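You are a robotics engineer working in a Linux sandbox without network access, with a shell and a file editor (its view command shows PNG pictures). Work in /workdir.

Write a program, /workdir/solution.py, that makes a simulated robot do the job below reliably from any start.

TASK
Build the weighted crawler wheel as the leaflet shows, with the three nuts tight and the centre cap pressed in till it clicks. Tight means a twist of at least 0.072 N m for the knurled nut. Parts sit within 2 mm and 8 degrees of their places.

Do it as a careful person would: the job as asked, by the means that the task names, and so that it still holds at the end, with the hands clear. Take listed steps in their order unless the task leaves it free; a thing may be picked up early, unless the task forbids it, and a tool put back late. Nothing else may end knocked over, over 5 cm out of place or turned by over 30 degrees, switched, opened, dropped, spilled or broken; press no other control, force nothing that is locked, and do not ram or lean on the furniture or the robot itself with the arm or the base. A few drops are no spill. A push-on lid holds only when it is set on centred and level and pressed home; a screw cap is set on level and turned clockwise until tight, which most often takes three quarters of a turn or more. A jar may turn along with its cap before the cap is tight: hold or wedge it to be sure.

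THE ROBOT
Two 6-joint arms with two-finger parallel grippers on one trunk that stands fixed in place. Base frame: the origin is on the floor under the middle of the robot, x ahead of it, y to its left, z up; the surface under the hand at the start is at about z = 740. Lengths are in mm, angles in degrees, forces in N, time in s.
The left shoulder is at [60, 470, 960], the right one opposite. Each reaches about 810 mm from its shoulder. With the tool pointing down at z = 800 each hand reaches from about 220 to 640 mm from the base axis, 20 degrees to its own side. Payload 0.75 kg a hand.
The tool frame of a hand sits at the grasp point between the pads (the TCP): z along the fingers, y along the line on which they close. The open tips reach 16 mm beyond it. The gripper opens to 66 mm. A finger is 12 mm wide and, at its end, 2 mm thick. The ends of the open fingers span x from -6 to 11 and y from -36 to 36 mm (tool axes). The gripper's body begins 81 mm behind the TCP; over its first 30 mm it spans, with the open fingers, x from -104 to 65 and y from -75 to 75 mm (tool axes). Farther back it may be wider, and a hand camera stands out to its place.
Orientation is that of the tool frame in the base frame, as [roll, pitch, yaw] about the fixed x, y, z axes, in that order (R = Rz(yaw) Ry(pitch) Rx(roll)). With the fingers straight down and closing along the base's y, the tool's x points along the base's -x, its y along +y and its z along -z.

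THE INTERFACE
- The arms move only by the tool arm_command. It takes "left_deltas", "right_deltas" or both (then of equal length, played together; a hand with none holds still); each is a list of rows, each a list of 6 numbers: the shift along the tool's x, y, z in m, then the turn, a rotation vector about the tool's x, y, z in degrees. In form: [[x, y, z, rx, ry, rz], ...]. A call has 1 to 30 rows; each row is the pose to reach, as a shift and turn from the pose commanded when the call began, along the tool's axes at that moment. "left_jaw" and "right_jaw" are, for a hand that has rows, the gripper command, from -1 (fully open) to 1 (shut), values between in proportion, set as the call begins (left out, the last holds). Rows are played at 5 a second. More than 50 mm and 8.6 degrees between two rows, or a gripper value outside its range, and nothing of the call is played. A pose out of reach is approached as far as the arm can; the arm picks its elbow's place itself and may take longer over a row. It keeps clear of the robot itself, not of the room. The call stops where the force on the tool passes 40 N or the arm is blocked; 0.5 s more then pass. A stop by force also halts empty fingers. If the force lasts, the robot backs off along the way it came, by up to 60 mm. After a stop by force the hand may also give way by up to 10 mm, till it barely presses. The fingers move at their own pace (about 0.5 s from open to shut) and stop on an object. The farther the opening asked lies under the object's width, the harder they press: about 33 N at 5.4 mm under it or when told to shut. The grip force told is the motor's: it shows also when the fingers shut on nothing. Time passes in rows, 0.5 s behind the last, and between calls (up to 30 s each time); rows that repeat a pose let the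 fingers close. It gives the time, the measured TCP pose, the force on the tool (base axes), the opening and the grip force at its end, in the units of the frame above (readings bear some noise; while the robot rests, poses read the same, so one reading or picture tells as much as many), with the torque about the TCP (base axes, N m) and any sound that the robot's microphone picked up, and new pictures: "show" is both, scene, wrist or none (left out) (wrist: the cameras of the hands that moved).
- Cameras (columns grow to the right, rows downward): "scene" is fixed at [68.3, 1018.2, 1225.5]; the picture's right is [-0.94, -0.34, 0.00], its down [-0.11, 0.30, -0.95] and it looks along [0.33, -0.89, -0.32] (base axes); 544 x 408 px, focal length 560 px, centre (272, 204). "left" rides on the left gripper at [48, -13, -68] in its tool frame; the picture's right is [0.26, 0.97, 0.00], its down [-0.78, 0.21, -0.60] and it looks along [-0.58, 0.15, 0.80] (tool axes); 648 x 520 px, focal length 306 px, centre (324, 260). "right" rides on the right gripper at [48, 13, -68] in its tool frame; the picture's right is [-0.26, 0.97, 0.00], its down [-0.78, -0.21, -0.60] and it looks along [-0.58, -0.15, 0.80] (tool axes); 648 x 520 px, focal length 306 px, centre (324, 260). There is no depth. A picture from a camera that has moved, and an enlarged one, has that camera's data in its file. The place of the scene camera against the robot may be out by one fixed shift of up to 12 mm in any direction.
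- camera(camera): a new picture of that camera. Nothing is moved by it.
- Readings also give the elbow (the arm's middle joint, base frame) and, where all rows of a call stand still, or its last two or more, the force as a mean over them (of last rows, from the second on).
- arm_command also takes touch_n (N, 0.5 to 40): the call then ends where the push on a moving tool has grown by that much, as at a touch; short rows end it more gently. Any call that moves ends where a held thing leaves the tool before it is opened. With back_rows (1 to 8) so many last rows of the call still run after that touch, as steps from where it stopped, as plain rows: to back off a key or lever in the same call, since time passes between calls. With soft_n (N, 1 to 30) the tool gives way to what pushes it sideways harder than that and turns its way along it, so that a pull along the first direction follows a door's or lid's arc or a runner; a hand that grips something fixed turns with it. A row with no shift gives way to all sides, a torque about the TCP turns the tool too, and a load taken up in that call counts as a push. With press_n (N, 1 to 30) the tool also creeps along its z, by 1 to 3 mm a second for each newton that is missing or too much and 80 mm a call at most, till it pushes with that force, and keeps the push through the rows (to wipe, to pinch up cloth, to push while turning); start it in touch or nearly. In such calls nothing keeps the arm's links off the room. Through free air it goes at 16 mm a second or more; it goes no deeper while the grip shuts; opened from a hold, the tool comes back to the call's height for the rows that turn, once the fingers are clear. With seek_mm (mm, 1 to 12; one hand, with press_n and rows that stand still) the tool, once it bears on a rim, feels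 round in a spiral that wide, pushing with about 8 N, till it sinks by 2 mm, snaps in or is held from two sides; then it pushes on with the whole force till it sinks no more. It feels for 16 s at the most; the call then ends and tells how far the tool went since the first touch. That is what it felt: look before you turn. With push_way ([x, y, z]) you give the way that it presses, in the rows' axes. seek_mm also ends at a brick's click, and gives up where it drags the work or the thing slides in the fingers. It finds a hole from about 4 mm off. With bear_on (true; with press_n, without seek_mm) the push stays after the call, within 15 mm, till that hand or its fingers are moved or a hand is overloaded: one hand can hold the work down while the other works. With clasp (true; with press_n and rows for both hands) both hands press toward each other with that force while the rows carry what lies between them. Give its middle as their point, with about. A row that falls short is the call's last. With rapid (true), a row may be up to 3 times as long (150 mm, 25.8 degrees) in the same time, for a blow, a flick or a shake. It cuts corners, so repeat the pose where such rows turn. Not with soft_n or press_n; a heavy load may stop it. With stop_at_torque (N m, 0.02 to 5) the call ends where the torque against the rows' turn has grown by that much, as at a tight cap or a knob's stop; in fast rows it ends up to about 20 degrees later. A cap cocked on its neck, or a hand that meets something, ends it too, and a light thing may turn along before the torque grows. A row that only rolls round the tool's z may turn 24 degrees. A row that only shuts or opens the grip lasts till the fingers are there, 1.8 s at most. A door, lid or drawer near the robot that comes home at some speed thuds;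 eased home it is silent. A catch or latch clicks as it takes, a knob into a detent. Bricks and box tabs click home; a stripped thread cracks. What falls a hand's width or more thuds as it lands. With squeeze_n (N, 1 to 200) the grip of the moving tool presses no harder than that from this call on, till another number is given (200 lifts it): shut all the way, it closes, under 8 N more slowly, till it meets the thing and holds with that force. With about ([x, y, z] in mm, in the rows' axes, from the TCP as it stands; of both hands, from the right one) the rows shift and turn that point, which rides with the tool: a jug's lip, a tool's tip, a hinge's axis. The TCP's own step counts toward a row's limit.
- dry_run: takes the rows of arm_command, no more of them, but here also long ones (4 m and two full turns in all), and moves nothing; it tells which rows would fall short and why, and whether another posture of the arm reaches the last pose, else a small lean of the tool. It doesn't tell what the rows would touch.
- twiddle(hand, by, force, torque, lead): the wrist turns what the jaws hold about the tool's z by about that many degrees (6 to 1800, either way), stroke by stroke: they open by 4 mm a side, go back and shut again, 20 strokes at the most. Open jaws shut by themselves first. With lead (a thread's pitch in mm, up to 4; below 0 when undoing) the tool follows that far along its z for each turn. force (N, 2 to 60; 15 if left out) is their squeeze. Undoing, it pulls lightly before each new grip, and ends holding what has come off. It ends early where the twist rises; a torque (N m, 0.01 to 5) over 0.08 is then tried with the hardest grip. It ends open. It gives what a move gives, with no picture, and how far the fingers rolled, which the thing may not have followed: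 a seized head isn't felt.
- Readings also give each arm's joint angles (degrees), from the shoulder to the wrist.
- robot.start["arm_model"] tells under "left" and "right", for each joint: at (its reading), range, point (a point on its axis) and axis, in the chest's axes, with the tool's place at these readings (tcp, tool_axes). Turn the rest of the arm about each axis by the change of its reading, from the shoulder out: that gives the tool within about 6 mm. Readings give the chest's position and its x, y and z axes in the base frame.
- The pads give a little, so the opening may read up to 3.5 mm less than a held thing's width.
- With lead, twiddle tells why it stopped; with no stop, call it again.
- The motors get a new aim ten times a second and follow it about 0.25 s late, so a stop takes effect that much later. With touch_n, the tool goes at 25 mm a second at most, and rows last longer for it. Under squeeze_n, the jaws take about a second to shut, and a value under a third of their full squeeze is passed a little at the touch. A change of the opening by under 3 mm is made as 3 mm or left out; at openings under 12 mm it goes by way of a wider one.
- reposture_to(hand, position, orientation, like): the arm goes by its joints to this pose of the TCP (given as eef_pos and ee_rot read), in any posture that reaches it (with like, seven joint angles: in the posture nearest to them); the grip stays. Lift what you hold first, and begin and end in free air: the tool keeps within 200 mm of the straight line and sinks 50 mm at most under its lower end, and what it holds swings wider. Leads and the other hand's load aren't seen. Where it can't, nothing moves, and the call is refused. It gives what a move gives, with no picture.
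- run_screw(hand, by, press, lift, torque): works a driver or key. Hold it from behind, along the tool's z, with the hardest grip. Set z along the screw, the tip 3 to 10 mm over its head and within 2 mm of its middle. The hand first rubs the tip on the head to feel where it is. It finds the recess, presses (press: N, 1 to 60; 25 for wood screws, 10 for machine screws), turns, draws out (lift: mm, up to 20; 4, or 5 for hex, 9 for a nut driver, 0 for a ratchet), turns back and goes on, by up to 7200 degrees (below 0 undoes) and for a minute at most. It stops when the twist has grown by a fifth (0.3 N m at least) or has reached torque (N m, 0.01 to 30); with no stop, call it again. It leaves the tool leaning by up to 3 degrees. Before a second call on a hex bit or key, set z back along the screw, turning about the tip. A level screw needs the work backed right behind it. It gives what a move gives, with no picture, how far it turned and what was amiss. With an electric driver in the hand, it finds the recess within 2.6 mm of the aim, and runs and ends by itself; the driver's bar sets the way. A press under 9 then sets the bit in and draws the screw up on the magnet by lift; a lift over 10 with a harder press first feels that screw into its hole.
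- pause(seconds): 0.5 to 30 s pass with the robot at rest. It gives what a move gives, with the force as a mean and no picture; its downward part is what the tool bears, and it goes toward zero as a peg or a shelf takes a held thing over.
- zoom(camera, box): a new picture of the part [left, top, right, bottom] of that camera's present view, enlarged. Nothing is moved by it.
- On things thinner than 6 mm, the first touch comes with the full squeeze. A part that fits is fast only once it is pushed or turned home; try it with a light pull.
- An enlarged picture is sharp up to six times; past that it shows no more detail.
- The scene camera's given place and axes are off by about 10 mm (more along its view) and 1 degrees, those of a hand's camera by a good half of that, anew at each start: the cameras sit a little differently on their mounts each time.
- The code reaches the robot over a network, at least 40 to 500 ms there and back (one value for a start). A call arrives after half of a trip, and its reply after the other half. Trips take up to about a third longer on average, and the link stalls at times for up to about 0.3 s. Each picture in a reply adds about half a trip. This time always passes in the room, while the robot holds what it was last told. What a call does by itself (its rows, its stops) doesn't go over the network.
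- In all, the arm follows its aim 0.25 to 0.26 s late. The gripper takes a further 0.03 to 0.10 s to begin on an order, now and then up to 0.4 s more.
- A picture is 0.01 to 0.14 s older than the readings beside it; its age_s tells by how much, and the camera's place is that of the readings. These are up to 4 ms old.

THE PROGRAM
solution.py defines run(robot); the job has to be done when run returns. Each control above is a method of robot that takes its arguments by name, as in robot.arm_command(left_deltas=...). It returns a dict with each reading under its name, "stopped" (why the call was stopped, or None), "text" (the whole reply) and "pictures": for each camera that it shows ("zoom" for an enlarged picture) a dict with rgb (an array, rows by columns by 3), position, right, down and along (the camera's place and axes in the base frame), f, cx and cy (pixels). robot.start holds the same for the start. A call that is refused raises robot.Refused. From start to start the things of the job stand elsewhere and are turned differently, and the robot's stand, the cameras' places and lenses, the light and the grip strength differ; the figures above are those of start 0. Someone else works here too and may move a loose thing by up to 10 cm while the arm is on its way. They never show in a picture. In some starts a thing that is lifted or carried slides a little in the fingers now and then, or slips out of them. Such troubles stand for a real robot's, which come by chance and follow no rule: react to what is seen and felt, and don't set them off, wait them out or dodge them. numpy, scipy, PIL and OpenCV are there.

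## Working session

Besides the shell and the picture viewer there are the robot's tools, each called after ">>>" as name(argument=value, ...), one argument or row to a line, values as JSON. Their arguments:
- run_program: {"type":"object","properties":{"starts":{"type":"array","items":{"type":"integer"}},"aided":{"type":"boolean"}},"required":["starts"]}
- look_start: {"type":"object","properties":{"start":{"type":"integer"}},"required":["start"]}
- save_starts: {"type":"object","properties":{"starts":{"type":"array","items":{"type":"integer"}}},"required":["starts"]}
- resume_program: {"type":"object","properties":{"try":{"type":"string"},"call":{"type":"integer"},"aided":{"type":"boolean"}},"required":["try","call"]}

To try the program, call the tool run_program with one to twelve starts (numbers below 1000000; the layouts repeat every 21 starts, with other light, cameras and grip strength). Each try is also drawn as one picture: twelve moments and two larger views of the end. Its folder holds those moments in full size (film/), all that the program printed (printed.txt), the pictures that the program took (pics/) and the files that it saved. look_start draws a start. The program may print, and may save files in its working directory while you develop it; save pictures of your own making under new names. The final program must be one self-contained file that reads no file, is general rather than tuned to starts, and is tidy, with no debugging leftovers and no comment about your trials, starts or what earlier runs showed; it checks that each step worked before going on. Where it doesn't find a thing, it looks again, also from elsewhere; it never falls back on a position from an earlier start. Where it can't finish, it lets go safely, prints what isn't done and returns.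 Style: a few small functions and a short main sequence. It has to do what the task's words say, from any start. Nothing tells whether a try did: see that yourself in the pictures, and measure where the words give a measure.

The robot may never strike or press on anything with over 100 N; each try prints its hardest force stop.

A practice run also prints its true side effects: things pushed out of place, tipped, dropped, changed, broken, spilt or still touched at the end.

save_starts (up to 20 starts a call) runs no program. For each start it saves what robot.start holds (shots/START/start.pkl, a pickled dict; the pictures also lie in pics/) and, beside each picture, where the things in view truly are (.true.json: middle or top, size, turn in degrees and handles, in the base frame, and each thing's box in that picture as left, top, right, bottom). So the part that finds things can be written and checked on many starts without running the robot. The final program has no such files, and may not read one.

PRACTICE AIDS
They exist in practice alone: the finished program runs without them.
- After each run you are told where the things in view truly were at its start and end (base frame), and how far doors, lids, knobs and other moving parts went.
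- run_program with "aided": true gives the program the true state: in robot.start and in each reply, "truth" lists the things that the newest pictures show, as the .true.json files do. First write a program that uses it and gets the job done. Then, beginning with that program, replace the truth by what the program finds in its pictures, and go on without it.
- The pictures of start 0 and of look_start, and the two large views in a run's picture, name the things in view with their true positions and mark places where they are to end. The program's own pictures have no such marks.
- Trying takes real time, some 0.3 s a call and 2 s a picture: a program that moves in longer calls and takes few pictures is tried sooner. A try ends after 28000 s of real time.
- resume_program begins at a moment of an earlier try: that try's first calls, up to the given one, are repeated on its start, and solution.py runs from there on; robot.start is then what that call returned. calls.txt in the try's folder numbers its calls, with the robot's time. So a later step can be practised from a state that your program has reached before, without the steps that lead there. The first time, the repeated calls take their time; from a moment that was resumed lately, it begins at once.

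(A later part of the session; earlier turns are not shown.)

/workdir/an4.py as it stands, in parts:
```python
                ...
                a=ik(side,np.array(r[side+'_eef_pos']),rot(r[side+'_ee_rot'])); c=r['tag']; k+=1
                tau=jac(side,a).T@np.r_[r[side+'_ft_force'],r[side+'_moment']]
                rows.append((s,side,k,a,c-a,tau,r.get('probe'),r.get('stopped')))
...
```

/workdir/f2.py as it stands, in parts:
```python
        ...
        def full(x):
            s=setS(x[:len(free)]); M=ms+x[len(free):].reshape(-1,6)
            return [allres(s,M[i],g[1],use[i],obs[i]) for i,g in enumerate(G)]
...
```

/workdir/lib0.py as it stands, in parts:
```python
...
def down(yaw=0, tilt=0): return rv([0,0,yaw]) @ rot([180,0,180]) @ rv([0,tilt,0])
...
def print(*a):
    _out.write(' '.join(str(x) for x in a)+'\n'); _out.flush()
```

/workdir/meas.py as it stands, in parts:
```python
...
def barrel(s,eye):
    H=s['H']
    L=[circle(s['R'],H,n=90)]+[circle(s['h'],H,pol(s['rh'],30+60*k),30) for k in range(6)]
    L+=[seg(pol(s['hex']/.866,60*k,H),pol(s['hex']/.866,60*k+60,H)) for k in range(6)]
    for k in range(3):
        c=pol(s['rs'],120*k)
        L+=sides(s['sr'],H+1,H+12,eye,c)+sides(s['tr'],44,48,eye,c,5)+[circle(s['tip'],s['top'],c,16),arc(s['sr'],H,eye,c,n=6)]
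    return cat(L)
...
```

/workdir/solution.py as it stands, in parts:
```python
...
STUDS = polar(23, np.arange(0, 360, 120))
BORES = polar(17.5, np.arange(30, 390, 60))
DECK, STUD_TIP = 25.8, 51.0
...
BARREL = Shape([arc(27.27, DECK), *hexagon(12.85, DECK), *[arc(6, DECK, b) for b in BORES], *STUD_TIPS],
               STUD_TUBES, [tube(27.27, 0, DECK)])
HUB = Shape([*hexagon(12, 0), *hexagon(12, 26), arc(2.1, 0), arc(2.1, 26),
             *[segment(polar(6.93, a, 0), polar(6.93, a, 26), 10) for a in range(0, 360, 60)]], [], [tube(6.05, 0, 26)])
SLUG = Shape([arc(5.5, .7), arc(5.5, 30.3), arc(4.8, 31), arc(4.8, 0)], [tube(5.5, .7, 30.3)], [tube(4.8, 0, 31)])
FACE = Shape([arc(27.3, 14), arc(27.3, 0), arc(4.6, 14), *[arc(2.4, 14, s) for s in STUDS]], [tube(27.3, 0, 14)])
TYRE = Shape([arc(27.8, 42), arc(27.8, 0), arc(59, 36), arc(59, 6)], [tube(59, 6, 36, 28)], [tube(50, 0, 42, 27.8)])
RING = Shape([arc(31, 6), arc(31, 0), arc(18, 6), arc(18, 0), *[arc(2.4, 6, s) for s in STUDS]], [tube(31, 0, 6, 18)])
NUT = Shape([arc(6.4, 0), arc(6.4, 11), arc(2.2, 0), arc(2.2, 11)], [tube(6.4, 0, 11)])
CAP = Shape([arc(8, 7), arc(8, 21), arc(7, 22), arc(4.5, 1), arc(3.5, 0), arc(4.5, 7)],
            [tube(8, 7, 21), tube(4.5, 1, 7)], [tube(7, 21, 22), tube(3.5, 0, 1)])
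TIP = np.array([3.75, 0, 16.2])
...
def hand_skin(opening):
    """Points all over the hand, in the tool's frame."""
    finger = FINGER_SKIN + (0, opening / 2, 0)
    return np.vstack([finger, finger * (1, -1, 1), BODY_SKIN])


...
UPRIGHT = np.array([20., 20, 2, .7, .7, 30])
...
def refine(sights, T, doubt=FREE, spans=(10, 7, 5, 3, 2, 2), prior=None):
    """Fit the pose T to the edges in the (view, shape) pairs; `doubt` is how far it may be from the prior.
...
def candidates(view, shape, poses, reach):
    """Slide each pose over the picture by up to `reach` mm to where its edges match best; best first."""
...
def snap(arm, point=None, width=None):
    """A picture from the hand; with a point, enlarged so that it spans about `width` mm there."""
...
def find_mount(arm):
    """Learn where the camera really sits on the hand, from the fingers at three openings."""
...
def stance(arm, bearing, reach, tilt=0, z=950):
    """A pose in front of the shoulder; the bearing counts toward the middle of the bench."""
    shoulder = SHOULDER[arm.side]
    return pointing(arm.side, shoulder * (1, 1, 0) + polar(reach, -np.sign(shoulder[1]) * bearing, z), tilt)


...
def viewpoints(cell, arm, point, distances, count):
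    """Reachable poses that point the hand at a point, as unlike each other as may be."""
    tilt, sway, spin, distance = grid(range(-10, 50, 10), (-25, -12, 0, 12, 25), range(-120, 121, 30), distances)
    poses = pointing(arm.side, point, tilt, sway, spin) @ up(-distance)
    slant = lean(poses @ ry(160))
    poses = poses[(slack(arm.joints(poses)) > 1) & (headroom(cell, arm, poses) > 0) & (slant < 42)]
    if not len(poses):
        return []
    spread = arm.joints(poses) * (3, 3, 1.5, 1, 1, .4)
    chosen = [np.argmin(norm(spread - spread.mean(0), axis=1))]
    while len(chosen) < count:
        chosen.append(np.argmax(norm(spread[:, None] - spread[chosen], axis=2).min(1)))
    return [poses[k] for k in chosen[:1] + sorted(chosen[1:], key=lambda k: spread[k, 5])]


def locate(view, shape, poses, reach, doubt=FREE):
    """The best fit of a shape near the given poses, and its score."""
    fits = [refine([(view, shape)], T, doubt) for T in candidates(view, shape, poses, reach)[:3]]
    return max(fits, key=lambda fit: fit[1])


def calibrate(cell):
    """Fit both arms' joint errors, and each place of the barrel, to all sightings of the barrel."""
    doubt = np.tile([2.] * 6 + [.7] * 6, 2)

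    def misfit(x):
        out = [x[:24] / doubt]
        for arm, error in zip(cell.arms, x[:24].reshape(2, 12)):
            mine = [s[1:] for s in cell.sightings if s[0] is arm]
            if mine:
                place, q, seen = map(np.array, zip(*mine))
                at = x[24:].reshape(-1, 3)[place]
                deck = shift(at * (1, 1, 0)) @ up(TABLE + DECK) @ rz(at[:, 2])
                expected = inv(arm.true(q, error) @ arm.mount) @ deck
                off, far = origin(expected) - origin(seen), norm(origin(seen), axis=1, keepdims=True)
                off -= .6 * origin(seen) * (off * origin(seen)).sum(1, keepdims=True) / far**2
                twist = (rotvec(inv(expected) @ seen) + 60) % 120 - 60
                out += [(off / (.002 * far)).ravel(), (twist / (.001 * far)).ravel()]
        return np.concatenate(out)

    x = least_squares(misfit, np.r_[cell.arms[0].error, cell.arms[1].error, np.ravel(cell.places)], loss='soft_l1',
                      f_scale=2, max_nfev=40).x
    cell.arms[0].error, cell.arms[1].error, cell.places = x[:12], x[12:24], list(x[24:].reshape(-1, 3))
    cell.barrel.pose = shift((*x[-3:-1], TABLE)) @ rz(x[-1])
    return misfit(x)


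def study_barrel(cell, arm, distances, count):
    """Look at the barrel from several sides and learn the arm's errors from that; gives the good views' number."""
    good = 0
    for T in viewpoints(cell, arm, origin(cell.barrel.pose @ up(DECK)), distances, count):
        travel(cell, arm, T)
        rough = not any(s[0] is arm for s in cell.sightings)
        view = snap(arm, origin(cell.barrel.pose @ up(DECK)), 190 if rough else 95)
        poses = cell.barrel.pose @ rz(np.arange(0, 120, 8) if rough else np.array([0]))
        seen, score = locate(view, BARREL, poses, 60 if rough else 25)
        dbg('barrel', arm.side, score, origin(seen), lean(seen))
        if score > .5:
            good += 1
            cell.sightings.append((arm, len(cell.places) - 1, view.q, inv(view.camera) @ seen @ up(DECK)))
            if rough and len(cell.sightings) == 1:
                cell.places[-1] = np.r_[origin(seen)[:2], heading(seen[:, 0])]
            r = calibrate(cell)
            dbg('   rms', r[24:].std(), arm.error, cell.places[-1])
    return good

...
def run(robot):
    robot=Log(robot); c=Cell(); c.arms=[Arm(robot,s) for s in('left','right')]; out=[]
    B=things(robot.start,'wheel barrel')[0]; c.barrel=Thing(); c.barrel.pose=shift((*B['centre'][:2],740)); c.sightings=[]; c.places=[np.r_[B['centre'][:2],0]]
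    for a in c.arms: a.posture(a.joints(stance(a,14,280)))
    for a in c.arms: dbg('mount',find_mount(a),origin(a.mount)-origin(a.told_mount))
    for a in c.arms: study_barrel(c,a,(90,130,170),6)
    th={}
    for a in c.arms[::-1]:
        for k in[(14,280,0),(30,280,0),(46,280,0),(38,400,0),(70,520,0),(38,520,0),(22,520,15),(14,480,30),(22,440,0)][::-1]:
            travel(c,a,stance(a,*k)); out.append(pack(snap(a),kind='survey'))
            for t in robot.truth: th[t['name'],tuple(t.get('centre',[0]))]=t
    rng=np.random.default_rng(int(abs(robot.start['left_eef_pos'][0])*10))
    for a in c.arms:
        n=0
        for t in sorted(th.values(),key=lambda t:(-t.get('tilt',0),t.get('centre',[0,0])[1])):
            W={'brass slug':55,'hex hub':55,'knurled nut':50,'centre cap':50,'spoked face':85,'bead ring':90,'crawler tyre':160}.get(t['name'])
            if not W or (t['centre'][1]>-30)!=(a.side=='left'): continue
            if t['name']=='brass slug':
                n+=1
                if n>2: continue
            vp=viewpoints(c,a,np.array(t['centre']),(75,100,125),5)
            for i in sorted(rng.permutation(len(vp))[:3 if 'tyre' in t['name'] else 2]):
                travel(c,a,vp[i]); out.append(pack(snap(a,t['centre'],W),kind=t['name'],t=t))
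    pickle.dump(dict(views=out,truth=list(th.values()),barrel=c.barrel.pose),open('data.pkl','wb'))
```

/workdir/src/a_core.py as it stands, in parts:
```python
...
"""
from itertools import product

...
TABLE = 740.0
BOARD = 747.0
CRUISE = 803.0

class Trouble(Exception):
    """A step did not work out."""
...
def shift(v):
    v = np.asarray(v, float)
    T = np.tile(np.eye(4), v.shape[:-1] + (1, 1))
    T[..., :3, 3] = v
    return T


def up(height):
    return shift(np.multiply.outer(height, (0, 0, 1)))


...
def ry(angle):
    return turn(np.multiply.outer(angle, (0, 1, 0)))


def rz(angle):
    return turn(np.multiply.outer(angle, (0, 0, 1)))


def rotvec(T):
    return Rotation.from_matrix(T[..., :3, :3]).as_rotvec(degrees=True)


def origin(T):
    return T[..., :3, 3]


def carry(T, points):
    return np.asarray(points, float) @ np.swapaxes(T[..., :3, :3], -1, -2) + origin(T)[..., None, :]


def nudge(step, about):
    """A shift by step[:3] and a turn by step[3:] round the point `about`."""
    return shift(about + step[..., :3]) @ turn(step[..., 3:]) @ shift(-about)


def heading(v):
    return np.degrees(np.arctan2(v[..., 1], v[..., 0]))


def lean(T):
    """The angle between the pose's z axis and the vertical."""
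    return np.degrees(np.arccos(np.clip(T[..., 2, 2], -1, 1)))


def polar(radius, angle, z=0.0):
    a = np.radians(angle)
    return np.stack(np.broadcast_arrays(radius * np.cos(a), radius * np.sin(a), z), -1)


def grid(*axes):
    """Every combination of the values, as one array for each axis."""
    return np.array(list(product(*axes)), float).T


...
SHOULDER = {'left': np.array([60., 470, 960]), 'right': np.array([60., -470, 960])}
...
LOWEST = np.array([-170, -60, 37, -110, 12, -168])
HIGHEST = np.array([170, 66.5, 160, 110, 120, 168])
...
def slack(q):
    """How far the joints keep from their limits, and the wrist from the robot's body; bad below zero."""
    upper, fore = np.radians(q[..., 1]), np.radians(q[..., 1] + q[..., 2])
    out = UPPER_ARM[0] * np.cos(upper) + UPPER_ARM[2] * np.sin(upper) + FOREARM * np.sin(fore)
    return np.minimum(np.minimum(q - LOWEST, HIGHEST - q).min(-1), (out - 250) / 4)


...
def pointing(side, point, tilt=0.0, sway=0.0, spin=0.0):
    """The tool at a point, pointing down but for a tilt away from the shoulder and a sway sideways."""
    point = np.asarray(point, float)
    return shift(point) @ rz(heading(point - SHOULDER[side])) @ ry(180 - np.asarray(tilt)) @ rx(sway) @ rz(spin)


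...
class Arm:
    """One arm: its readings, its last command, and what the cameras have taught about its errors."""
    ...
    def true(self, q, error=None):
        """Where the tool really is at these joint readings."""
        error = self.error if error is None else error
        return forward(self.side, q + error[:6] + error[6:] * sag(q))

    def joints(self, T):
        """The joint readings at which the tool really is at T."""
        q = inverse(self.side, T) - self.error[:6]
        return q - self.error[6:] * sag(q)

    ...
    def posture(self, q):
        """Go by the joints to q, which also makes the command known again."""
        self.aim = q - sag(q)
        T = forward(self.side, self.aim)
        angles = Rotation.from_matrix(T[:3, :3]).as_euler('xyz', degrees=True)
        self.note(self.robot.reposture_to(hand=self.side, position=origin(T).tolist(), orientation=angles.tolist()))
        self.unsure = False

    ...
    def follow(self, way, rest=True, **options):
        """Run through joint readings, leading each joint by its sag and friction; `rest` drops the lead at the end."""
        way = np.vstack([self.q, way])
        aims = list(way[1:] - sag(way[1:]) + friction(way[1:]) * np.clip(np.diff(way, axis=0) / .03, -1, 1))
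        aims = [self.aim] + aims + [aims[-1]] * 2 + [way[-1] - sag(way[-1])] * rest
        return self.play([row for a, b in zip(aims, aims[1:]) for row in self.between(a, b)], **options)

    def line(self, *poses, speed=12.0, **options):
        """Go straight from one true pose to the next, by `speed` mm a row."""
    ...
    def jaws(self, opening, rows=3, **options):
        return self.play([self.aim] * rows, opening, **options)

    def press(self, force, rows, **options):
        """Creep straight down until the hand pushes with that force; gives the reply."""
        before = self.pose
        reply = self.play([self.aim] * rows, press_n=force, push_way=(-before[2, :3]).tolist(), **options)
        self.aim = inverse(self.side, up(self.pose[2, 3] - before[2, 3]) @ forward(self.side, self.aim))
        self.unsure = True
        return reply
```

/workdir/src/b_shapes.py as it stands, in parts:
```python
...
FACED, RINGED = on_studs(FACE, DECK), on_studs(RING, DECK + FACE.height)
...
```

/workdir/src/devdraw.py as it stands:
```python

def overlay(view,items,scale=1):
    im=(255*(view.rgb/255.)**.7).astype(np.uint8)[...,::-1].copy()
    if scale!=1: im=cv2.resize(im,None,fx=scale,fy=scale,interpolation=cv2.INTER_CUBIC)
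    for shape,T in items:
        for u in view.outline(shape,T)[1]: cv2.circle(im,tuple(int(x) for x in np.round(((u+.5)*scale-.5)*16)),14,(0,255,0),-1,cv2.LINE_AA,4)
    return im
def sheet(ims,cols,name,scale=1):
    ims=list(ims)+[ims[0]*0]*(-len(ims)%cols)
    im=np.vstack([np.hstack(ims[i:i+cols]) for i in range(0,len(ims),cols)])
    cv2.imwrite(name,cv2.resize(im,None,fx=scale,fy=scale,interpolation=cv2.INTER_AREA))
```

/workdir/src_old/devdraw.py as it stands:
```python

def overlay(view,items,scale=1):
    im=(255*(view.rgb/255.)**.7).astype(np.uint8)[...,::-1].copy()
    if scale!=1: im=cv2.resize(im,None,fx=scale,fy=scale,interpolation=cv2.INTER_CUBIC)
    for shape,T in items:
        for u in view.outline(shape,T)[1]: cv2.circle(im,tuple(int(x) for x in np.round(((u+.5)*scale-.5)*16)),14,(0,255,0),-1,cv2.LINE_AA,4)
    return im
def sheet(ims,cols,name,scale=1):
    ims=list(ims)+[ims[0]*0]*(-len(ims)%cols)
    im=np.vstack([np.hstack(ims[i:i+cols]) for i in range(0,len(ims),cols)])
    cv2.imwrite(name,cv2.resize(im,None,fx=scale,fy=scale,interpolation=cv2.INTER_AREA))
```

```bash
cd /workdir && cat > src/d_cell.py <<'EOF'


# ---------------------------------------------------------------- the kinds of parts and the bench

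ALL_ROUND = np.arange(0, 360, 15)
THIRDS = np.arange(0, 360, 120)


class Kind:
    """A kind of part: its shape, how it may be held, and where it goes on the barrel.

    `width` is what the fingers span, `hold` the place on the part that they aim at, `repeat` the turn after which
    the part looks the same (0 if round), `entry` the height at which it meets the wheel and `rest` where it ends."""

    def __init__(self, name, shape, width, hold, yaws=ALL_ROUND, repeat=0, reversible=False, slant=0, pad=TIP[0],
                 places=((0, 0, 0),), turns=ALL_ROUND, entry=0.0, rest=0.0, guide=BARREL):
        self.name, self.shape, self.width, self.repeat, self.reversible = name, shape, width, repeat, reversible
        self.places, self.turns, self.entry, self.rest, self.guide = np.array(places, float), turns, entry, rest, guide
        self.small = shape.radius < 10
        yaw, pitch, depth = grid(yaws, range(-180, 180, 5) if self.small else range(-50, 51, 5), (1.5, 3, 4.5))
        self.grips = (rz(yaw) @ shift((0, *hold)) @ ry(180 - pitch) @ up(depth - TIP[2])
                      @ shift(np.outer(np.where(pitch == 0, pad, TIP[0]), (-1, 0, 0))))
        self.direct = abs(pitch) <= slant
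        stands = carry(self.grips, hand_skin(width))[..., 2].min(1) > .5
        self.costs = 100 * ~self.direct + 150 * ~stands + .2 * abs(pitch) - 8 * depth + 30 * (yaw % 60 == 0) * (repeat == 60)

    def turned_over(self, T):
        return T @ up(self.shape.height) @ ry(180)


BARRELS = Kind('barrel', BARREL, 54.5, (0, 17), repeat=120, slant=50)
HUBS = Kind('hex hub', HUB, 12.5, (0, 22), yaws=range(0, 360, 30), repeat=60, reversible=True,
            turns=np.arange(0, 360, 60), entry=DECK, rest=4)
SLUGS = Kind('brass slug', SLUG, 11, (0, 27), reversible=True, places=BORES, entry=DECK, rest=4)
FACES = Kind('spoked face', FACE, 54.6, (0, 9.5), repeat=120, turns=THIRDS, entry=STUD_TIP, rest=DECK)
TYRES = Kind('tyre', TYRE, 32, (44.4, 29), turns=THIRDS - 30, entry=39, rest=2, guide=FACED)
RINGS = Kind('bead ring', RING, 12.2, (24.8, 5.3), yaws=np.add.outer(THIRDS, (-60, -45, -30, -15, 0)).ravel(),
             repeat=120, reversible=True, turns=THIRDS, entry=STUD_TIP, rest=DECK + FACE.height, guide=FACED)
NUTS = Kind('knurled nut', NUT, 13, (0, 7.5), pad=0, places=STUDS, entry=STUD_TIP, rest=45.6, guide=RINGED)
CAPS = Kind('centre cap', CAP, 15.8, (0, 18), turns=np.arange(0, 360, 60), entry=DECK + FACE.height,
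            rest=DECK + FACE.height - 6, guide=FACED)

CORNER, PITCH, CELLS = np.array([150, -660]), 2, (350, 660)


def cells(points):
    """The squares of the bench's map under these points."""
    return np.clip(np.round((points[..., :2] - CORNER) / PITCH), 0, np.subtract(CELLS, 1)).astype(np.int32)


def lookup(chart, points):
    return chart[tuple(np.moveaxis(cells(points), -1, 0))]


def grown(chart, margin):
    size = 2 * int(margin / PITCH) + 1
    return cv2.dilate(chart, cv2.getStructuringElement(cv2.MORPH_ELLIPSE, (size, size)))


class Part:
    """A part where it was last seen; while it is held, `grip` is its pose in the tool's frame."""

    def __init__(self, kind, pose):
        self.kind, self.shape, self.pose, self.grip = kind, kind.shape, pose, None

    @property
    def middle(self):
        return origin(self.pose @ shift(self.shape.middle))


class Cell:
    """All that is known: the arms, the bench's heights, the loose parts and the wheel as far as it is built."""

    def __init__(self, robot):
        self.arms = [Arm(robot, side) for side in SHOULDER]
        self.ground = np.full(CELLS, TABLE, np.float32)
        self.ground[:(STAND[0] - CORNER[0]) // PITCH] = STAND[1]
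        self.barrel, self.loose, self.fitted = None, [], []
        self.sightings, self.places = [], []

    def wheel(self):
        """The shapes and poses of the barrel and all that is on it."""
        return [(BARREL, self.barrel.pose)] + [(kind.shape, self.barrel.pose @ T) for kind, T in self.fitted]

    def relief(self, without=None):
        """The heights of the bench with everything on it."""
        heights = self.ground.copy()
        things = [(part.shape, part.pose) for part in self.loose if part is not without]
        for shape, T in things + (self.wheel() if without is not self.barrel else []):
            points = carry(T, shape.skin)
            outline = cv2.convexHull(cells(points)[:, ::-1].copy())
            heights = np.maximum(heights, cv2.fillConvexPoly(0 * heights, outline, float(points[:, 2].max())))
        return heights


# ---------------------------------------------------------------- moving about and learning the arms' errors

def headroom(cell, arm, T):
    """How far the hand at T, with what it holds, is above the cruising height and the leaflet."""
    points = hand_skin(arm.opening)
    if arm.load:
        points = np.vstack([points, carry(arm.load.grip, arm.load.shape.skin)])
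    points = carry(T, points)
    return (points[..., 2] - np.maximum(CRUISE, lookup(cell.ground, points) + 20)).min(-1)


def raised(cell, arm, T):
    return up(np.maximum(0, -headroom(cell, arm, T))) @ T


def rise(cell, arm, **options):
    if headroom(cell, arm, arm.pose) < -6:
        arm.line(raised(cell, arm, arm.pose), speed=15, **options)


def swing(cell, arm, T, **options):
    """Go over to T, or above it, at the cruising height or higher."""
    rise(cell, arm)
    if arm.unsure:
        arm.posture(np.clip(arm.q, LOWEST, HIGHEST))
    goal = arm.joints(raised(cell, arm, T))
    count = 1 + int((abs(goal - arm.q) / (4, 4, 6, 7, 7, 7)).max())
    way = arm.joints(raised(cell, arm, arm.true(np.linspace(arm.q, goal, count + 1)[1:])))
    arm.follow(np.clip(way, LOWEST - 3, HIGHEST + 2), **options)


def stance(arm, bearing, reach, tilt=0, z=950):
    """A pose in front of the shoulder; the bearing counts toward the middle of the bench."""
    shoulder = SHOULDER[arm.side]
    return pointing(arm.side, shoulder * (1, 1, 0) + polar(reach, -np.sign(shoulder[1]) * bearing, z), tilt)


def park(cell, arm):
    if not arm.parked:
        swing(cell, arm, stance(arm, 14, 290))
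    arm.parked = True


def travel(cell, arm, T, **options):
    """Swing over to T once the other arm is out of the way."""
    park(cell, cell.arms[arm is cell.arms[0]])
    arm.parked = False
    swing(cell, arm, T, **options)


def reach(arm, T, tolerance, tries=4, **options):
    """Go down to T, and make up for what is left over until the readings are within the tolerance."""
    lead = np.zeros(3)
    for attempt in range(tries):
        goal = shift(lead) @ T
        arm.line(*[up(3) @ goal] * bool(attempt), goal, speed=6, **options)
        off = origin(arm.pose @ shift(TIP)) - origin(T @ shift(TIP))
        dbg('      reach', off)
        if norm(off / tolerance) < 1:
            return True
        lead -= np.clip(off, -3, 3) / (attempt + 2.5)
    return False


def viewpoints(cell, arm, point, distances, count):
    """Reachable poses that point the hand at a point, as unlike each other as may be."""
    tilt, sway, spin, distance = grid(range(-10, 50, 10), (-25, -12, 0, 12, 25), range(-120, 121, 30), distances)
    poses = pointing(arm.side, point, tilt, sway, spin) @ up(-distance)
    slant = lean(poses @ ry(160))
    poses = poses[(slack(arm.joints(poses)) > 1) & (headroom(cell, arm, poses) > 0) & (slant < 42)]
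    if not len(poses):
        return []
    spread = arm.joints(poses) * (3, 3, 1.5, 1, 1, .4)
    chosen = [np.argmin(norm(spread - spread.mean(0), axis=1))]
    while len(chosen) < count:
        chosen.append(np.argmax(norm(spread[:, None] - spread[chosen], axis=2).min(1)))
    return [poses[k] for k in chosen[:1] + sorted(chosen[1:], key=lambda k: spread[k, 5])]


def calibrate(cell):
    """Fit both arms' joint errors, and each place of the barrel, to all sightings of the barrel."""
    doubt = np.tile([2.] * 6 + [.7] * 6, 2)

    def misfit(x):
        out = [x[:24] / doubt]
        for arm, error in zip(cell.arms, x[:24].reshape(2, 12)):
            mine = [s[1:] for s in cell.sightings if s[0] == arm.side]
            if mine:
                place, q, seen = map(np.array, zip(*mine))
                at = x[24:].reshape(-1, 3)[place]
                deck = shift(at * (1, 1, 0)) @ up(TABLE + DECK) @ rz(at[:, 2])
                expected = inv(arm.true(q, error) @ arm.mount) @ deck
                off, far = origin(expected) - origin(seen), norm(origin(seen), axis=1, keepdims=True)
                off -= .6 * origin(seen) * (off * origin(seen)).sum(1, keepdims=True) / far**2
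                twist = (rotvec(inv(expected) @ seen) + 60) % 120 - 60
                out += [(off / (.002 * far)).ravel(), (twist / (.001 * far)).ravel()]
        return np.concatenate(out)

    x = least_squares(misfit, np.r_[cell.arms[0].error, cell.arms[1].error, np.ravel(cell.places)], loss='soft_l1',
                      f_scale=2, max_nfev=40).x
    cell.arms[0].error, cell.arms[1].error, cell.places = x[:12], x[12:24], list(x[24:].reshape(-1, 3))
    cell.barrel.pose = shift((*x[-3:-1], TABLE)) @ rz(x[-1])
    dbg('   rms', misfit(x)[24:].std(), cell.places[-1])


def study_barrel(cell, arm, distances, count):
    """Look at the barrel from several sides and learn the arm's errors from that; gives the good views' number."""
    good = 0
    for T in viewpoints(cell, arm, origin(cell.barrel.pose @ up(DECK)), distances, count):
        travel(cell, arm, T, opening=66)
        rough = not any(s[0] == arm.side for s in cell.sightings)
        view = snap(arm, origin(cell.barrel.pose @ up(DECK)), 190 if rough else 95)
        poses = cell.barrel.pose @ rz(np.arange(0, 120, 8) if rough else np.array([0]))
        seen, score = locate(view, BARREL, poses, 60 if rough else 25)
        dbg('barrel', arm.side, score, origin(seen), lean(seen))
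        if score > .5:
            good += 1
            place = np.r_[origin(seen)[:2], heading(seen[:, 0])]
            if not cell.places or not rough and norm(place - cell.places[-1]) > 20:
                cell.places.append(place)
            cell.sightings.append((arm.side, len(cell.places) - 1, view.q, inv(view.camera) @ seen @ up(DECK)))
            calibrate(cell)
    return good
EOF
sed -i 's/^CRUISE = 803.0/CRUISE = 803.0\nSTAND = (200, 835.0)/' src/a_core.py
cat > src/f_handle.py <<'EOF'


# ---------------------------------------------------------------- picking up and putting down

def upright(T, shape):
    """The pose with its lean taken out, about the shape's middle."""
    return shift(origin(T @ shift(shape.middle))) @ rz(heading(T[:, 0])) @ shift(-shape.middle)


def rested(kind, T):
    """A measured pose put into the form that the grips are laid out for."""
    if kind.reversible and lean(T) > 120:
        T = kind.turned_over(T)
    if lean(T) < (9 if kind.small else 2):
        return upright(T, kind.shape)
    return T @ rz(heading(T[2, :2])) if kind.small and not kind.repeat else T


def guesses(kind, middle):
    """The ways in which a part may rest with its middle at a point."""
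    turns = rz(np.arange(0, kind.repeat or 1, 10))
    if kind.small:
        yaw, pitch = grid(np.arange(0, 180 if kind.reversible else 360, 15), (90,))
        turns = np.concatenate([turns, rz(yaw) @ ry(pitch) @ rz(30)])
    return shift(middle) @ turns @ shift(-kind.shape.middle)


def span(shape):
    return 2.4 * np.hypot(shape.radius, shape.height / 2) + 12


def nearest_arm(cell, point):
    return min(cell.arms, key=lambda arm: norm(point - SHOULDER[arm.side]))


def inspect(cell, part):
    """Look at a loose part from close by to learn how it rests."""
    arm = nearest_arm(cell, part.middle)
    for T in viewpoints(cell, arm, part.middle, (85, 110) if part.shape is not TYRE else (125, 150), 3):
        travel(cell, arm, T, opening=66)
        view = snap(arm, part.middle, span(part.shape) + 25)
        T, score = locate(view, part.shape, guesses(part.kind, part.middle), 16)
        dbg('inspect', part.kind.name, arm.side, score, origin(T), lean(T)); show(view, [(part.shape, T)])
        if score > .45:
            part.pose = rested(part.kind, T)
            return
    raise Trouble(f'the {part.kind.name} is not where it was')


def intrusion(heights, tools, opening, margin):
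    """How deep the hand would dip into the things on the bench, if they were wider by the margin."""
    skin = hand_skin(opening)
    points = carry(tools, skin)
    needed = np.where(skin[:, 2] < -45, lookup(grown(heights, margin + 10), points) + 5,
                      lookup(grown(heights, margin), points))
    return np.maximum(0, needed + .4 - points[..., 2]).max(-1)


def gape(kind):
    """The opening at which the fingers go round a part."""
    return min(66, kind.width + (9 if kind.small else 14))


def strain(q):
    """A cost for joints near their limits or far from an easy posture."""
    return 3 * np.maximum(0, 5 - slack(q)) + .03 * abs(q[..., 5]) + .05 * abs(q[..., 3])


def choose_grip(cell, part, arms):
    """The best arm and grip for a part as it rests: its cost, the arm, the grip's number and the part's pose."""
    kind, options = part.kind, []
    floor = carry(part.pose, part.shape.skin)[:, 2].min()
    heights = cell.relief(without=part)
    heights = np.where(heights > floor + 3.5, heights, floor).astype(np.float32)
    for arm, pose in product(arms, [part.pose] + [kind.turned_over(part.pose)] * (kind.reversible and kind.small)):
        tools = pose @ kind.grips
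        fit = np.flatnonzero((tools[:, 2, 2] < -.55) & (abs(tools[:, 2, 1]) < .3))
        fit = fit[(slack(arm.joints(tools[fit])) > 0) & (slack(arm.joints(up(45) @ tools[fit])) > 0)] if len(fit) else fit
        if len(fit):
            cost = (kind.costs[fit] + strain(arm.joints(tools[fit])) + 40 * abs(tools[fit, 2, 1])
                    + 150 * intrusion(heights, tools[fit], gape(kind), 2)
                    + 3 * intrusion(heights, tools[fit], gape(kind), 6))
            options.append((cost.min(), arm, fit[cost.argmin()], pose))
    if not options or min(option[0] for option in options) > 700:
        raise Trouble(f'the {kind.name} cannot be reached where it lies')
    return min(options, key=lambda option: option[0])


def track(arm, part):
    """Measure the part again from just above it."""
    view = snap(arm, part.middle, span(part.shape) + 8)
    doubt = UPRIGHT if lean(part.pose) < .1 else np.array([20, 20, 2, 4, 4, 30])
    T, score = locate(view, part.shape, [part.pose], 8, doubt)
    dbg('   track', score, origin(T) - origin(part.pose), lean(T)); show(view, [(part.shape, T)])
    if score < .4:
        raise Trouble(f'the {part.kind.name} is not where it was')
    part.pose = rested(part.kind, T) if lean(part.pose) < .1 else T


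def check_grip(arm, view):
    """Measure how the part sits in the fingers."""
    part, view = arm.load, copy(view)
    view.tool, view.camera, view.covers = np.eye(4), arm.mount, []
    swung = nudge(np.outer((0, -8, 8), (0, 0, 0, 0, 1, 0)), TIP) @ part.grip
    doubt = np.array([5, .4 if part.kind.small else 3, 3, 1.5, 15, 2 if part.kind.small else 10])
    grip, score = max((refine([(view, part.shape)], T, doubt, prior=part.grip)
                       for T in [part.grip] + candidates(view, part.shape, swung, 6)), key=lambda fit: fit[1])
    dbg('   grip', score, arm.opening, origin(grip), origin(grip) - origin(part.grip), rotvec(grip @ inv(part.grip))); show(view, [(part.shape, grip)])
    if score < .35:
        raise Trouble(f'the {part.kind.name} does not sit well in the fingers')
    part.grip = grip


def holds(arm):
    if not -5 < arm.opening - arm.load.kind.width < 3:
        raise Trouble(f'the {arm.load.kind.name} is not in the fingers')


def load_middle(arm):
    return origin(arm.pose @ arm.load.grip @ shift(arm.load.shape.middle))


def pick(cell, part):
    """Take a loose part; gives the arm and whether its grip will do for fitting the part."""
    kind = part.kind
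    cost, arm, number, part.pose = choose_grip(cell, part, cell.arms)
    dbg('pick', kind.name, arm.side, cost, 'direct', kind.direct[number], 'tilt', lean(part.pose @ kind.grips[number] @ ry(180)), arm.joints(part.pose @ kind.grips[number]))
    travel(cell, arm, part.pose @ kind.grips[number], opening=max(gape(kind), 40))
    track(arm, part)
    if kind.small:
        arm.line(up(20) @ part.pose @ kind.grips[number], opening=gape(kind))
        track(arm, part)
    tool = part.pose @ kind.grips[number]
    arm.line(up(part.shape.height + 4 if kind is BARRELS else 15) @ tool, opening=gape(kind))
    reach(arm, tool, 1.2)
    arm.jaws(0, rows=5)
    part.grip = inv(arm.pose) @ part.pose
    part.grip[1, 3] -= origin(inv(arm.pose) @ tool)[1]
    arm.load = part
    dbg('   shut', arm.opening)
    holds(arm)
    arm.line(up(10) @ arm.pose, speed=4)
    rise(cell, arm)
    holds(arm)
    check_grip(arm, snap(arm, load_middle(arm), span(part.shape)))
    return arm, kind.direct[number]


def let_go(cell, arm):
    part, arm.load = arm.load, None
    part.pose = arm.pose @ part.grip
    arm.jaws(min(66, arm.opening + 8))
    arm.line(up(14) @ arm.pose, speed=5)
    rise(cell, arm)


def grip_yaw(part):
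    """The turn about the part's axis at which the fingers hold it."""
    return heading(inv(part.grip)[:, 1]) - 90


def open_spots(heights, radius):
    """Points of the bare table with that much room around them."""
    x, y = grid(range(260, 520, 15), range(-480, 481, 15))
    spots = np.c_[x, y, 0 * x + TABLE]
    return spots[lookup(grown(heights, radius), spots) < TABLE + 1]


def choose_place(cell, arm, spots=None):
    """Where to put the held part: upright if the grip allows, else lying with its foot away from the shoulder."""
    part, heights = arm.load, cell.relief(without=arm.load)
    if spots is None:
        spots = open_spots(heights, part.shape.radius + 25)
        out = norm((spots - SHOULDER[arm.side])[:, :2], axis=1)
        spots = spots[(abs(out - 470) < 80) & (norm((spots - SITE)[:, :2], axis=1) > 110 + part.shape.radius)]
    number, yaw = grid(range(len(spots)), ALL_ROUND)
    spots = spots[number.astype(int)]
    outward = heading(spots - SHOULDER[arm.side])
    lying = up(part.kind.width / 2) @ ry(-90) @ shift(-part.shape.middle)
    for rest, yaw_cost in ((np.eye(4), 0), (lying, .3))[:1 + part.kind.small]:
        poses = shift(spots) @ rz(outward + yaw) @ rest @ rz(-grip_yaw(part))
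        tools = poses @ inv(part.grip)
        q = arm.joints(tools)
        fit = np.flatnonzero((slack(q) > 1) & (slack(arm.joints(up(60) @ tools)) > 0))
        cost = strain(q[fit]) + .1 * norm(q[fit] - arm.q, axis=1) + yaw_cost * abs((yaw[fit] + 180) % 360 - 180)
        fit = fit[np.argsort(cost)[:600]]
        fit = fit[intrusion(heights, up(1.5) @ tools[fit], gape(part.kind), 6) == 0]
        if len(fit):
            return poses[fit[0]]
    raise Trouble(f'there is no room to put the {part.kind.name} down')


def put_down(cell, arm, spots=None):
    part, pose = arm.load, choose_place(cell, arm, spots)
    dbg('put', origin(pose), lean(pose), arm.joints(pose @ inv(part.grip)))
    travel(cell, arm, pose @ inv(part.grip))
    arm.line(up(14) @ pose @ inv(part.grip))
    holds(arm)
    check_grip(arm, snap(arm, load_middle(arm), span(part.shape)))
    arm.line(up(2.5) @ pose @ inv(part.grip), speed=4, rest=False)
    for _ in range(3):
        z = arm.pose[2, 3]
        r = arm.press(2, 6)
        dbg('   press', origin(arm.pose @ part.grip) - origin(pose), r[arm.side + '_ft_force'])
        if z - arm.pose[2, 3] < 2:
            break
    let_go(cell, arm)
    part.pose = rested(part.kind, part.pose)


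def fetch(cell, part):
    """Get a part into a hand in a grip that will do for fitting it, by way of the table if need be."""
    for _ in range(4):
        inspect(cell, part)
        arm, direct = pick(cell, part)
        if direct:
            return arm
        put_down(cell, arm)
    raise Trouble(f'the {part.kind.name} could not be got into a good grip')
EOF
cat > src/g_build.py <<'EOF'


# ---------------------------------------------------------------- building the wheel

SITE = np.array([335, 0, TABLE])


def bring_barrel(cell):
    """Carry the barrel to where both hands reach it pointing straight down."""
    for part in cell.loose:
        if norm((part.middle - SITE)[:2]) < part.shape.radius + 75:
            inspect(cell, part)
            put_down(cell, pick(cell, part)[0])
    arm, _ = pick(cell, cell.barrel)
    put_down(cell, arm, SITE[None])
    for arm in (arm, cell.arms[arm is cell.arms[0]]):
        study_barrel(cell, arm, (70, 100, 140), 4)


def check_wheel(cell, arm, view, guide, reach=6):
    """Measure the wheel's place in a view."""
    view.covers = cell.wheel()[1:]
    view.covers = [(shape, T @ up(-.8)) for shape, T in view.covers]
    if arm.load:
        view.covers.append((arm.load.shape, view.tool @ arm.load.grip))
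    prior = shift((*origin(cell.barrel.pose)[:2], TABLE)) @ rz(heading(cell.barrel.pose[:, 0]))
    T, score = locate(view, guide, prior @ rz(np.array([0, -5, 5])), reach, UPRIGHT)
    dbg('   wheel', score, origin(T) - origin(cell.barrel.pose), rotvec(T @ inv(cell.barrel.pose))); show(view, [(guide, T)] + view.covers[-1:] * bool(arm.load))
    if score < .4:
        raise Trouble('the wheel is not where it was')
    cell.barrel.pose = T


def choose_seat(cell, arm, place):
    """The held part's pose in the barrel's frame, at no height, with the turn that suits the arm best."""
    part, kind = arm.load, arm.load.kind
    turns = kind.turns
    if kind is SLUGS:
        turns = heading(STUDS[np.argmin(norm(STUDS - place, axis=1))] - place) + np.array([0, 180])
    seats = shift(place) @ rz(turns - (0 if kind.repeat else grip_yaw(part)))
    q = arm.joints(cell.barrel.pose @ seats @ up(kind.entry) @ inv(part.grip))
    if slack(q).max() < -1:
        raise Trouble('the wheel is out of reach')
    return seats[np.argmin(strain(q))]


def insert(cell, arm, place, depth):
    """Line the held part up with its place and lower it in by that depth."""
    part, kind = arm.load, arm.load.kind
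    seat = choose_seat(cell, arm, place)

    def tool(height):
        return cell.barrel.pose @ seat @ up(kind.entry + height) @ inv(part.grip)

    def offset():
        return origin(inv(cell.barrel.pose @ seat @ up(kind.entry)) @ arm.pose @ part.grip)

    travel(cell, arm, tool(0))
    for attempt in range(6):
        arm.line(tool(7) if kind.small else tool(10) @ shift((25, 0, 0)))
        holds(arm)
        view = snap(arm, (load_middle(arm) + origin(cell.barrel.pose @ up(kind.entry))) / 2, max(95, span(part.shape)))
        check_grip(arm, view)
        check_wheel(cell, arm, view, kind.guide)
        if not kind.small:
            arm.line(tool(8))
        reach(arm, tool(2), np.array([.45, .45, 1.2]), 8, rest=False)
        dbg('   start', offset())
        for _ in range(6):
            z = offset()[2]
            r = arm.press(2, 4)
            dbg('   press', offset(), r[arm.side + '_ft_force'])
            if offset()[2] < -min(depth, 3) or z - offset()[2] < .4:
                break
        if offset()[2] < -min(depth, 2.5):
            if depth > 3:
                arm.line(up(-depth - offset()[2]) @ arm.pose, speed=3)
                dbg('   deep', offset())
            return seat
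    raise Trouble(f'the {kind.name} does not go into its place')


def check_seated(cell, arm, kind, seat):
    view = snap(arm, origin(cell.barrel.pose @ up(DECK)), 100)
    show(view, [(kind.shape, cell.barrel.pose @ seat @ up(kind.rest))])


def fit_part(cell, kind, place, depth):
    part = min((p for p in cell.loose if p.kind is kind), key=lambda p: norm(p.middle - SITE))
    arm = fetch(cell, part)
    seat = insert(cell, arm, place, depth)
    let_go(cell, arm)
    cell.loose.remove(part)
    cell.fitted.append((kind, seat @ up(kind.rest)))
    check_seated(cell, arm, kind, seat)
EOF
sed -i 's/^from itertools import product/from copy import copy\nfrom itertools import product/' src/a_core.py
cat > src/dev.py <<'EOF'

# ---- dev harness
import pickle, time, builtins, base64, zlib, traceback
np.set_printoptions(precision=2, suppress=True, linewidth=200)
_out=open('dbg.txt','w'); _L=[None]; _shown=[0]
def dbg(*a):
    _out.write('[%d] '%(_L[0].n if _L[0] else 0)+' '.join('%.2f'%x if isinstance(x,float) else str(x) for x in a)+'\n'); _out.flush()
def show(view,items):
    _shown[0]+=1
    cv2.imwrite('o_%04d_%03d.jpg'%(_L[0].n,_shown[0]),overlay(view,items),[1,88])
    d={k:v for k,v in view.__dict__.items() if k not in('arm','covers','rgb')}; d.update(mount=view.arm.mount,side=view.arm.side,n=_L[0].n,items=[(SHAPES.get(id(s)),T) for s,T in items],covers=[(SHAPES.get(id(s)),T) for s,T in view.covers])
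    with open('views.pkl','ab') as f: pickle.dump(d,f)
SHAPES={id(v):k for k,v in list(globals().items()) if isinstance(v,Shape)}
KINDS={k:v for k,v in list(globals().items()) if isinstance(v,Kind)}
def things(r,name): return [t for t in r['truth'] if t['name']==name]
class Log:
    def __init__(s, robot):
        s._r=robot; s.start=robot.start; s.Refused=robot.Refused; s.n=0; s.last=robot.start; s.truth=None; s.seen={}; _L[0]=s
    def __getattr__(s,name):
        f=getattr(s._r,name)
        def g(**kw):
            r=f(**kw); s.n+=1; s.last=r
            if r.get('truth'):
                s.truth=r['truth']
                for t in s.truth: s.seen[t['name'],tuple(t.get('centre',[0]))]=t
            ex=[l for l in r['text'].split('\n') if not l.startswith(('clock','left_','right_','chest','pictures','left joints allow','right joints allow'))]
            if name not in('zoom','camera') and (ex or r.get('stopped')): dbg('   #',name,r.get('stopped'),ex)
            return r
        return g
def _kn(k): return [n for n,v in KINDS.items() if v is k][0]
def checkpoint(cell,label):
    P=lambda p: None if p is None else (_kn(p.kind),p.pose,p.grip)
    st=dict(n=_L[0].n,label=label,ground=cell.ground,barrel=P(cell.barrel),loose=[P(p) for p in cell.loose],fitted=[(_kn(k),T) for k,T in cell.fitted],
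        rest={k:v for k,v in cell.__dict__.items() if k not in('arms','ground','barrel','loose','fitted')},
        arms=[{k:(v if k!='load' else None if v is None else cell.loose.index(v) if v in cell.loose else -1) for k,v in a.__dict__.items() if k!='robot'} for a in cell.arms])
    open('ck_%04d_%s.txt'%(_L[0].n,label),'w').write(base64.b64encode(zlib.compress(pickle.dumps(st))).decode())
    dbg('==== checkpoint',label,_L[0].last.get('clock'))
def restore(robot,text):
    st=pickle.loads(zlib.decompress(base64.b64decode(text))); c=Cell.__new__(Cell); robot.n=st['n']
    def P(x):
        if x is None: return None
        p=Part(KINDS[x[0]],x[1]); p.grip=x[2]; return p
    c.__dict__.update(st['rest']); c.ground=st['ground']; c.barrel=P(st['barrel']); c.loose=[P(x) for x in st['loose']]; c.fitted=[(KINDS[k],T) for k,T in st['fitted']]; c.arms=[]
    for d in st['arms']:
        a=Arm.__new__(Arm); a.__dict__.update(d); a.robot=robot; a.load=None if d['load'] is None else c.barrel if d['load']<0 else c.loose[d['load']]; c.arms.append(a)
    return c
STATE=None
EOF
cat > t4.py <<'EOF'
NAMES={'brass slug':SLUGS,'hex hub':HUBS,'knurled nut':NUTS,'centre cap':CAPS,'spoked face':FACES,'bead ring':RINGS,'crawler tyre':TYRES}
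def true_survey(robot,c):
    robot.seen={}
    for a in c.arms[::-1]:
        for k in[(38,520,0),(14,480,30),(14,290,0)]:
            travel(c,a,stance(a,*k)); snap(a)
    B=[t for t in robot.seen.values() if t['name']=='wheel barrel'][-1]; d=np.r_[origin(c.barrel.pose)[:2]-B['centre'][:2],0]; dbg('offset',d)
    for t in robot.seen.values():
        if t['name'] in NAMES:
            k=NAMES[t['name']]; c.loose.append(Part(k,shift(np.array(t['centre'])+d-k.shape.middle)))
        elif 'board' in t['name']:
            P=carry(shift(np.array(t['centre'])+d)@rz(t['yaw']),np.array([[1,1,0],[1,-1,0],[-1,-1,0],[-1,1,0]])*t['size']/2)
            cv2.fillConvexPoly(c.ground,cells(P)[:,::-1].copy(),747.)
    x=np.arange(350)*2+150; c.ground[:,165:440]=np.maximum(c.ground[:,165:440],(740+(x-672)*1.15)[:,None])
    dbg([p.kind.name for p in c.loose])
def start(robot):
    c=Cell(robot)
    B=things(robot.start,'wheel barrel')[0]; c.barrel=Part(BARRELS,shift((*B['centre'][:2],740)))
    for a in c.arms: a.posture(a.joints(stance(a,14,290)))
    for a in c.arms: dbg('mount',find_mount(a),origin(a.mount)-origin(a.told_mount))
    for a in c.arms: study_barrel(c,a,(90,130,170),5)
    true_survey(robot,c)
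    return c
def run(robot):
    robot=Log(robot)
    if STATE: c=restore(robot,STATE)
    else: c=start(robot); checkpoint(c,'survey')
    try:
        if len(c.places)<2: bring_barrel(c); checkpoint(c,'site')
        steps=[(HUBS,HUBS.places[0],11)]+[(SLUGS,p,11) for p in BORES]+[(FACES,FACES.places[0],20)]
        for k,p,d in steps[len(c.fitted):][:3]:
            fit_part(c,k,p,d); checkpoint(c,'fit%d'%len(c.fitted))
    except Exception: dbg(traceback.format_exc())
EOF
cat > mk.sh <<'EOF'
#!/bin/bash
# mk.sh main.py [checkpoint file]
cat src/[a-h]_*.py src/dev.py src/devdraw.py $1 > solution.py
if [ -n "$2" ]; then echo "STATE='$(cat $2)'" >> solution.py; fi
python -m py_compile solution.py && wc -l solution.py
EOF
chmod +x mk.sh; ./mk.sh t4.py; cd /tmp && python -c "
exec(open('/workdir/solution.py').read())
for k in KINDS.values(): print(k.name,len(k.grips),k.direct.sum(),(k.costs<150).sum(),k.shape.skin.shape)
"; python - <<'EOF'
import json
for s in range(21):
    T=json.load(open(f'/workdir/shots/{s}/pics/000_scene.true.json'))['things']
    print(s,[ (t['centre'][:2]) for t in T if t['name']=='wheel barrel'],end=' ')
EOF
```

```text
1156 solution.py
barrel 1512 1512 1512 (122, 3)
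hex hub 2592 36 828 (36, 3)
brass slug 5184 72 1800 (34, 3)
spoked face 1512 72 1464 (50, 3)
tyre 1512 72 1512 (182, 3)
bead ring 945 45 480 (54, 3)
knurled nut 5184 72 1464 (38, 3)
centre cap 5184 72 1656 (70, 3)
0 [[568.0, -83.0]] 1 [[532.0, -49.0]] 2 [[546.0, -16.0]] 3 [[556.0, -10.0]] 4 [[537.0, -3.0]] 5 [[524.0, -23.0]] 6 [[519.0, -8.0]] 7 [[558.0, -36.0]] 8 [[543.0, -44.0]] 9 [[532.0, -68.0]] 10 [[553.0, 1.0]] 11 [[562.0, -7.0]] 12 [[534.0, -27.0]] 13 [[543.0, -44.0]] 14 [[538.0, 12.0]] 15 [[530.0, -42.0]] 16 [[545.0, -2.0]] 17 [[565.0, 8.0]] 18 [[541.0, -7.0]] 19 [[528.0, -10.0]] 20 [[510.0, 14.0]] 
```

```bash
cd /workdir && sed -i 's/30 \* (yaw % 60 == 0)/30 * (yaw % 60 > 0)/; s/return T @ up(self.shape.height) @ ry(180)/return T @ up(self.shape.height) @ rx(180)/' src/d_cell.py && ./mk.sh t4.py
```

```text
1156 solution.py
```

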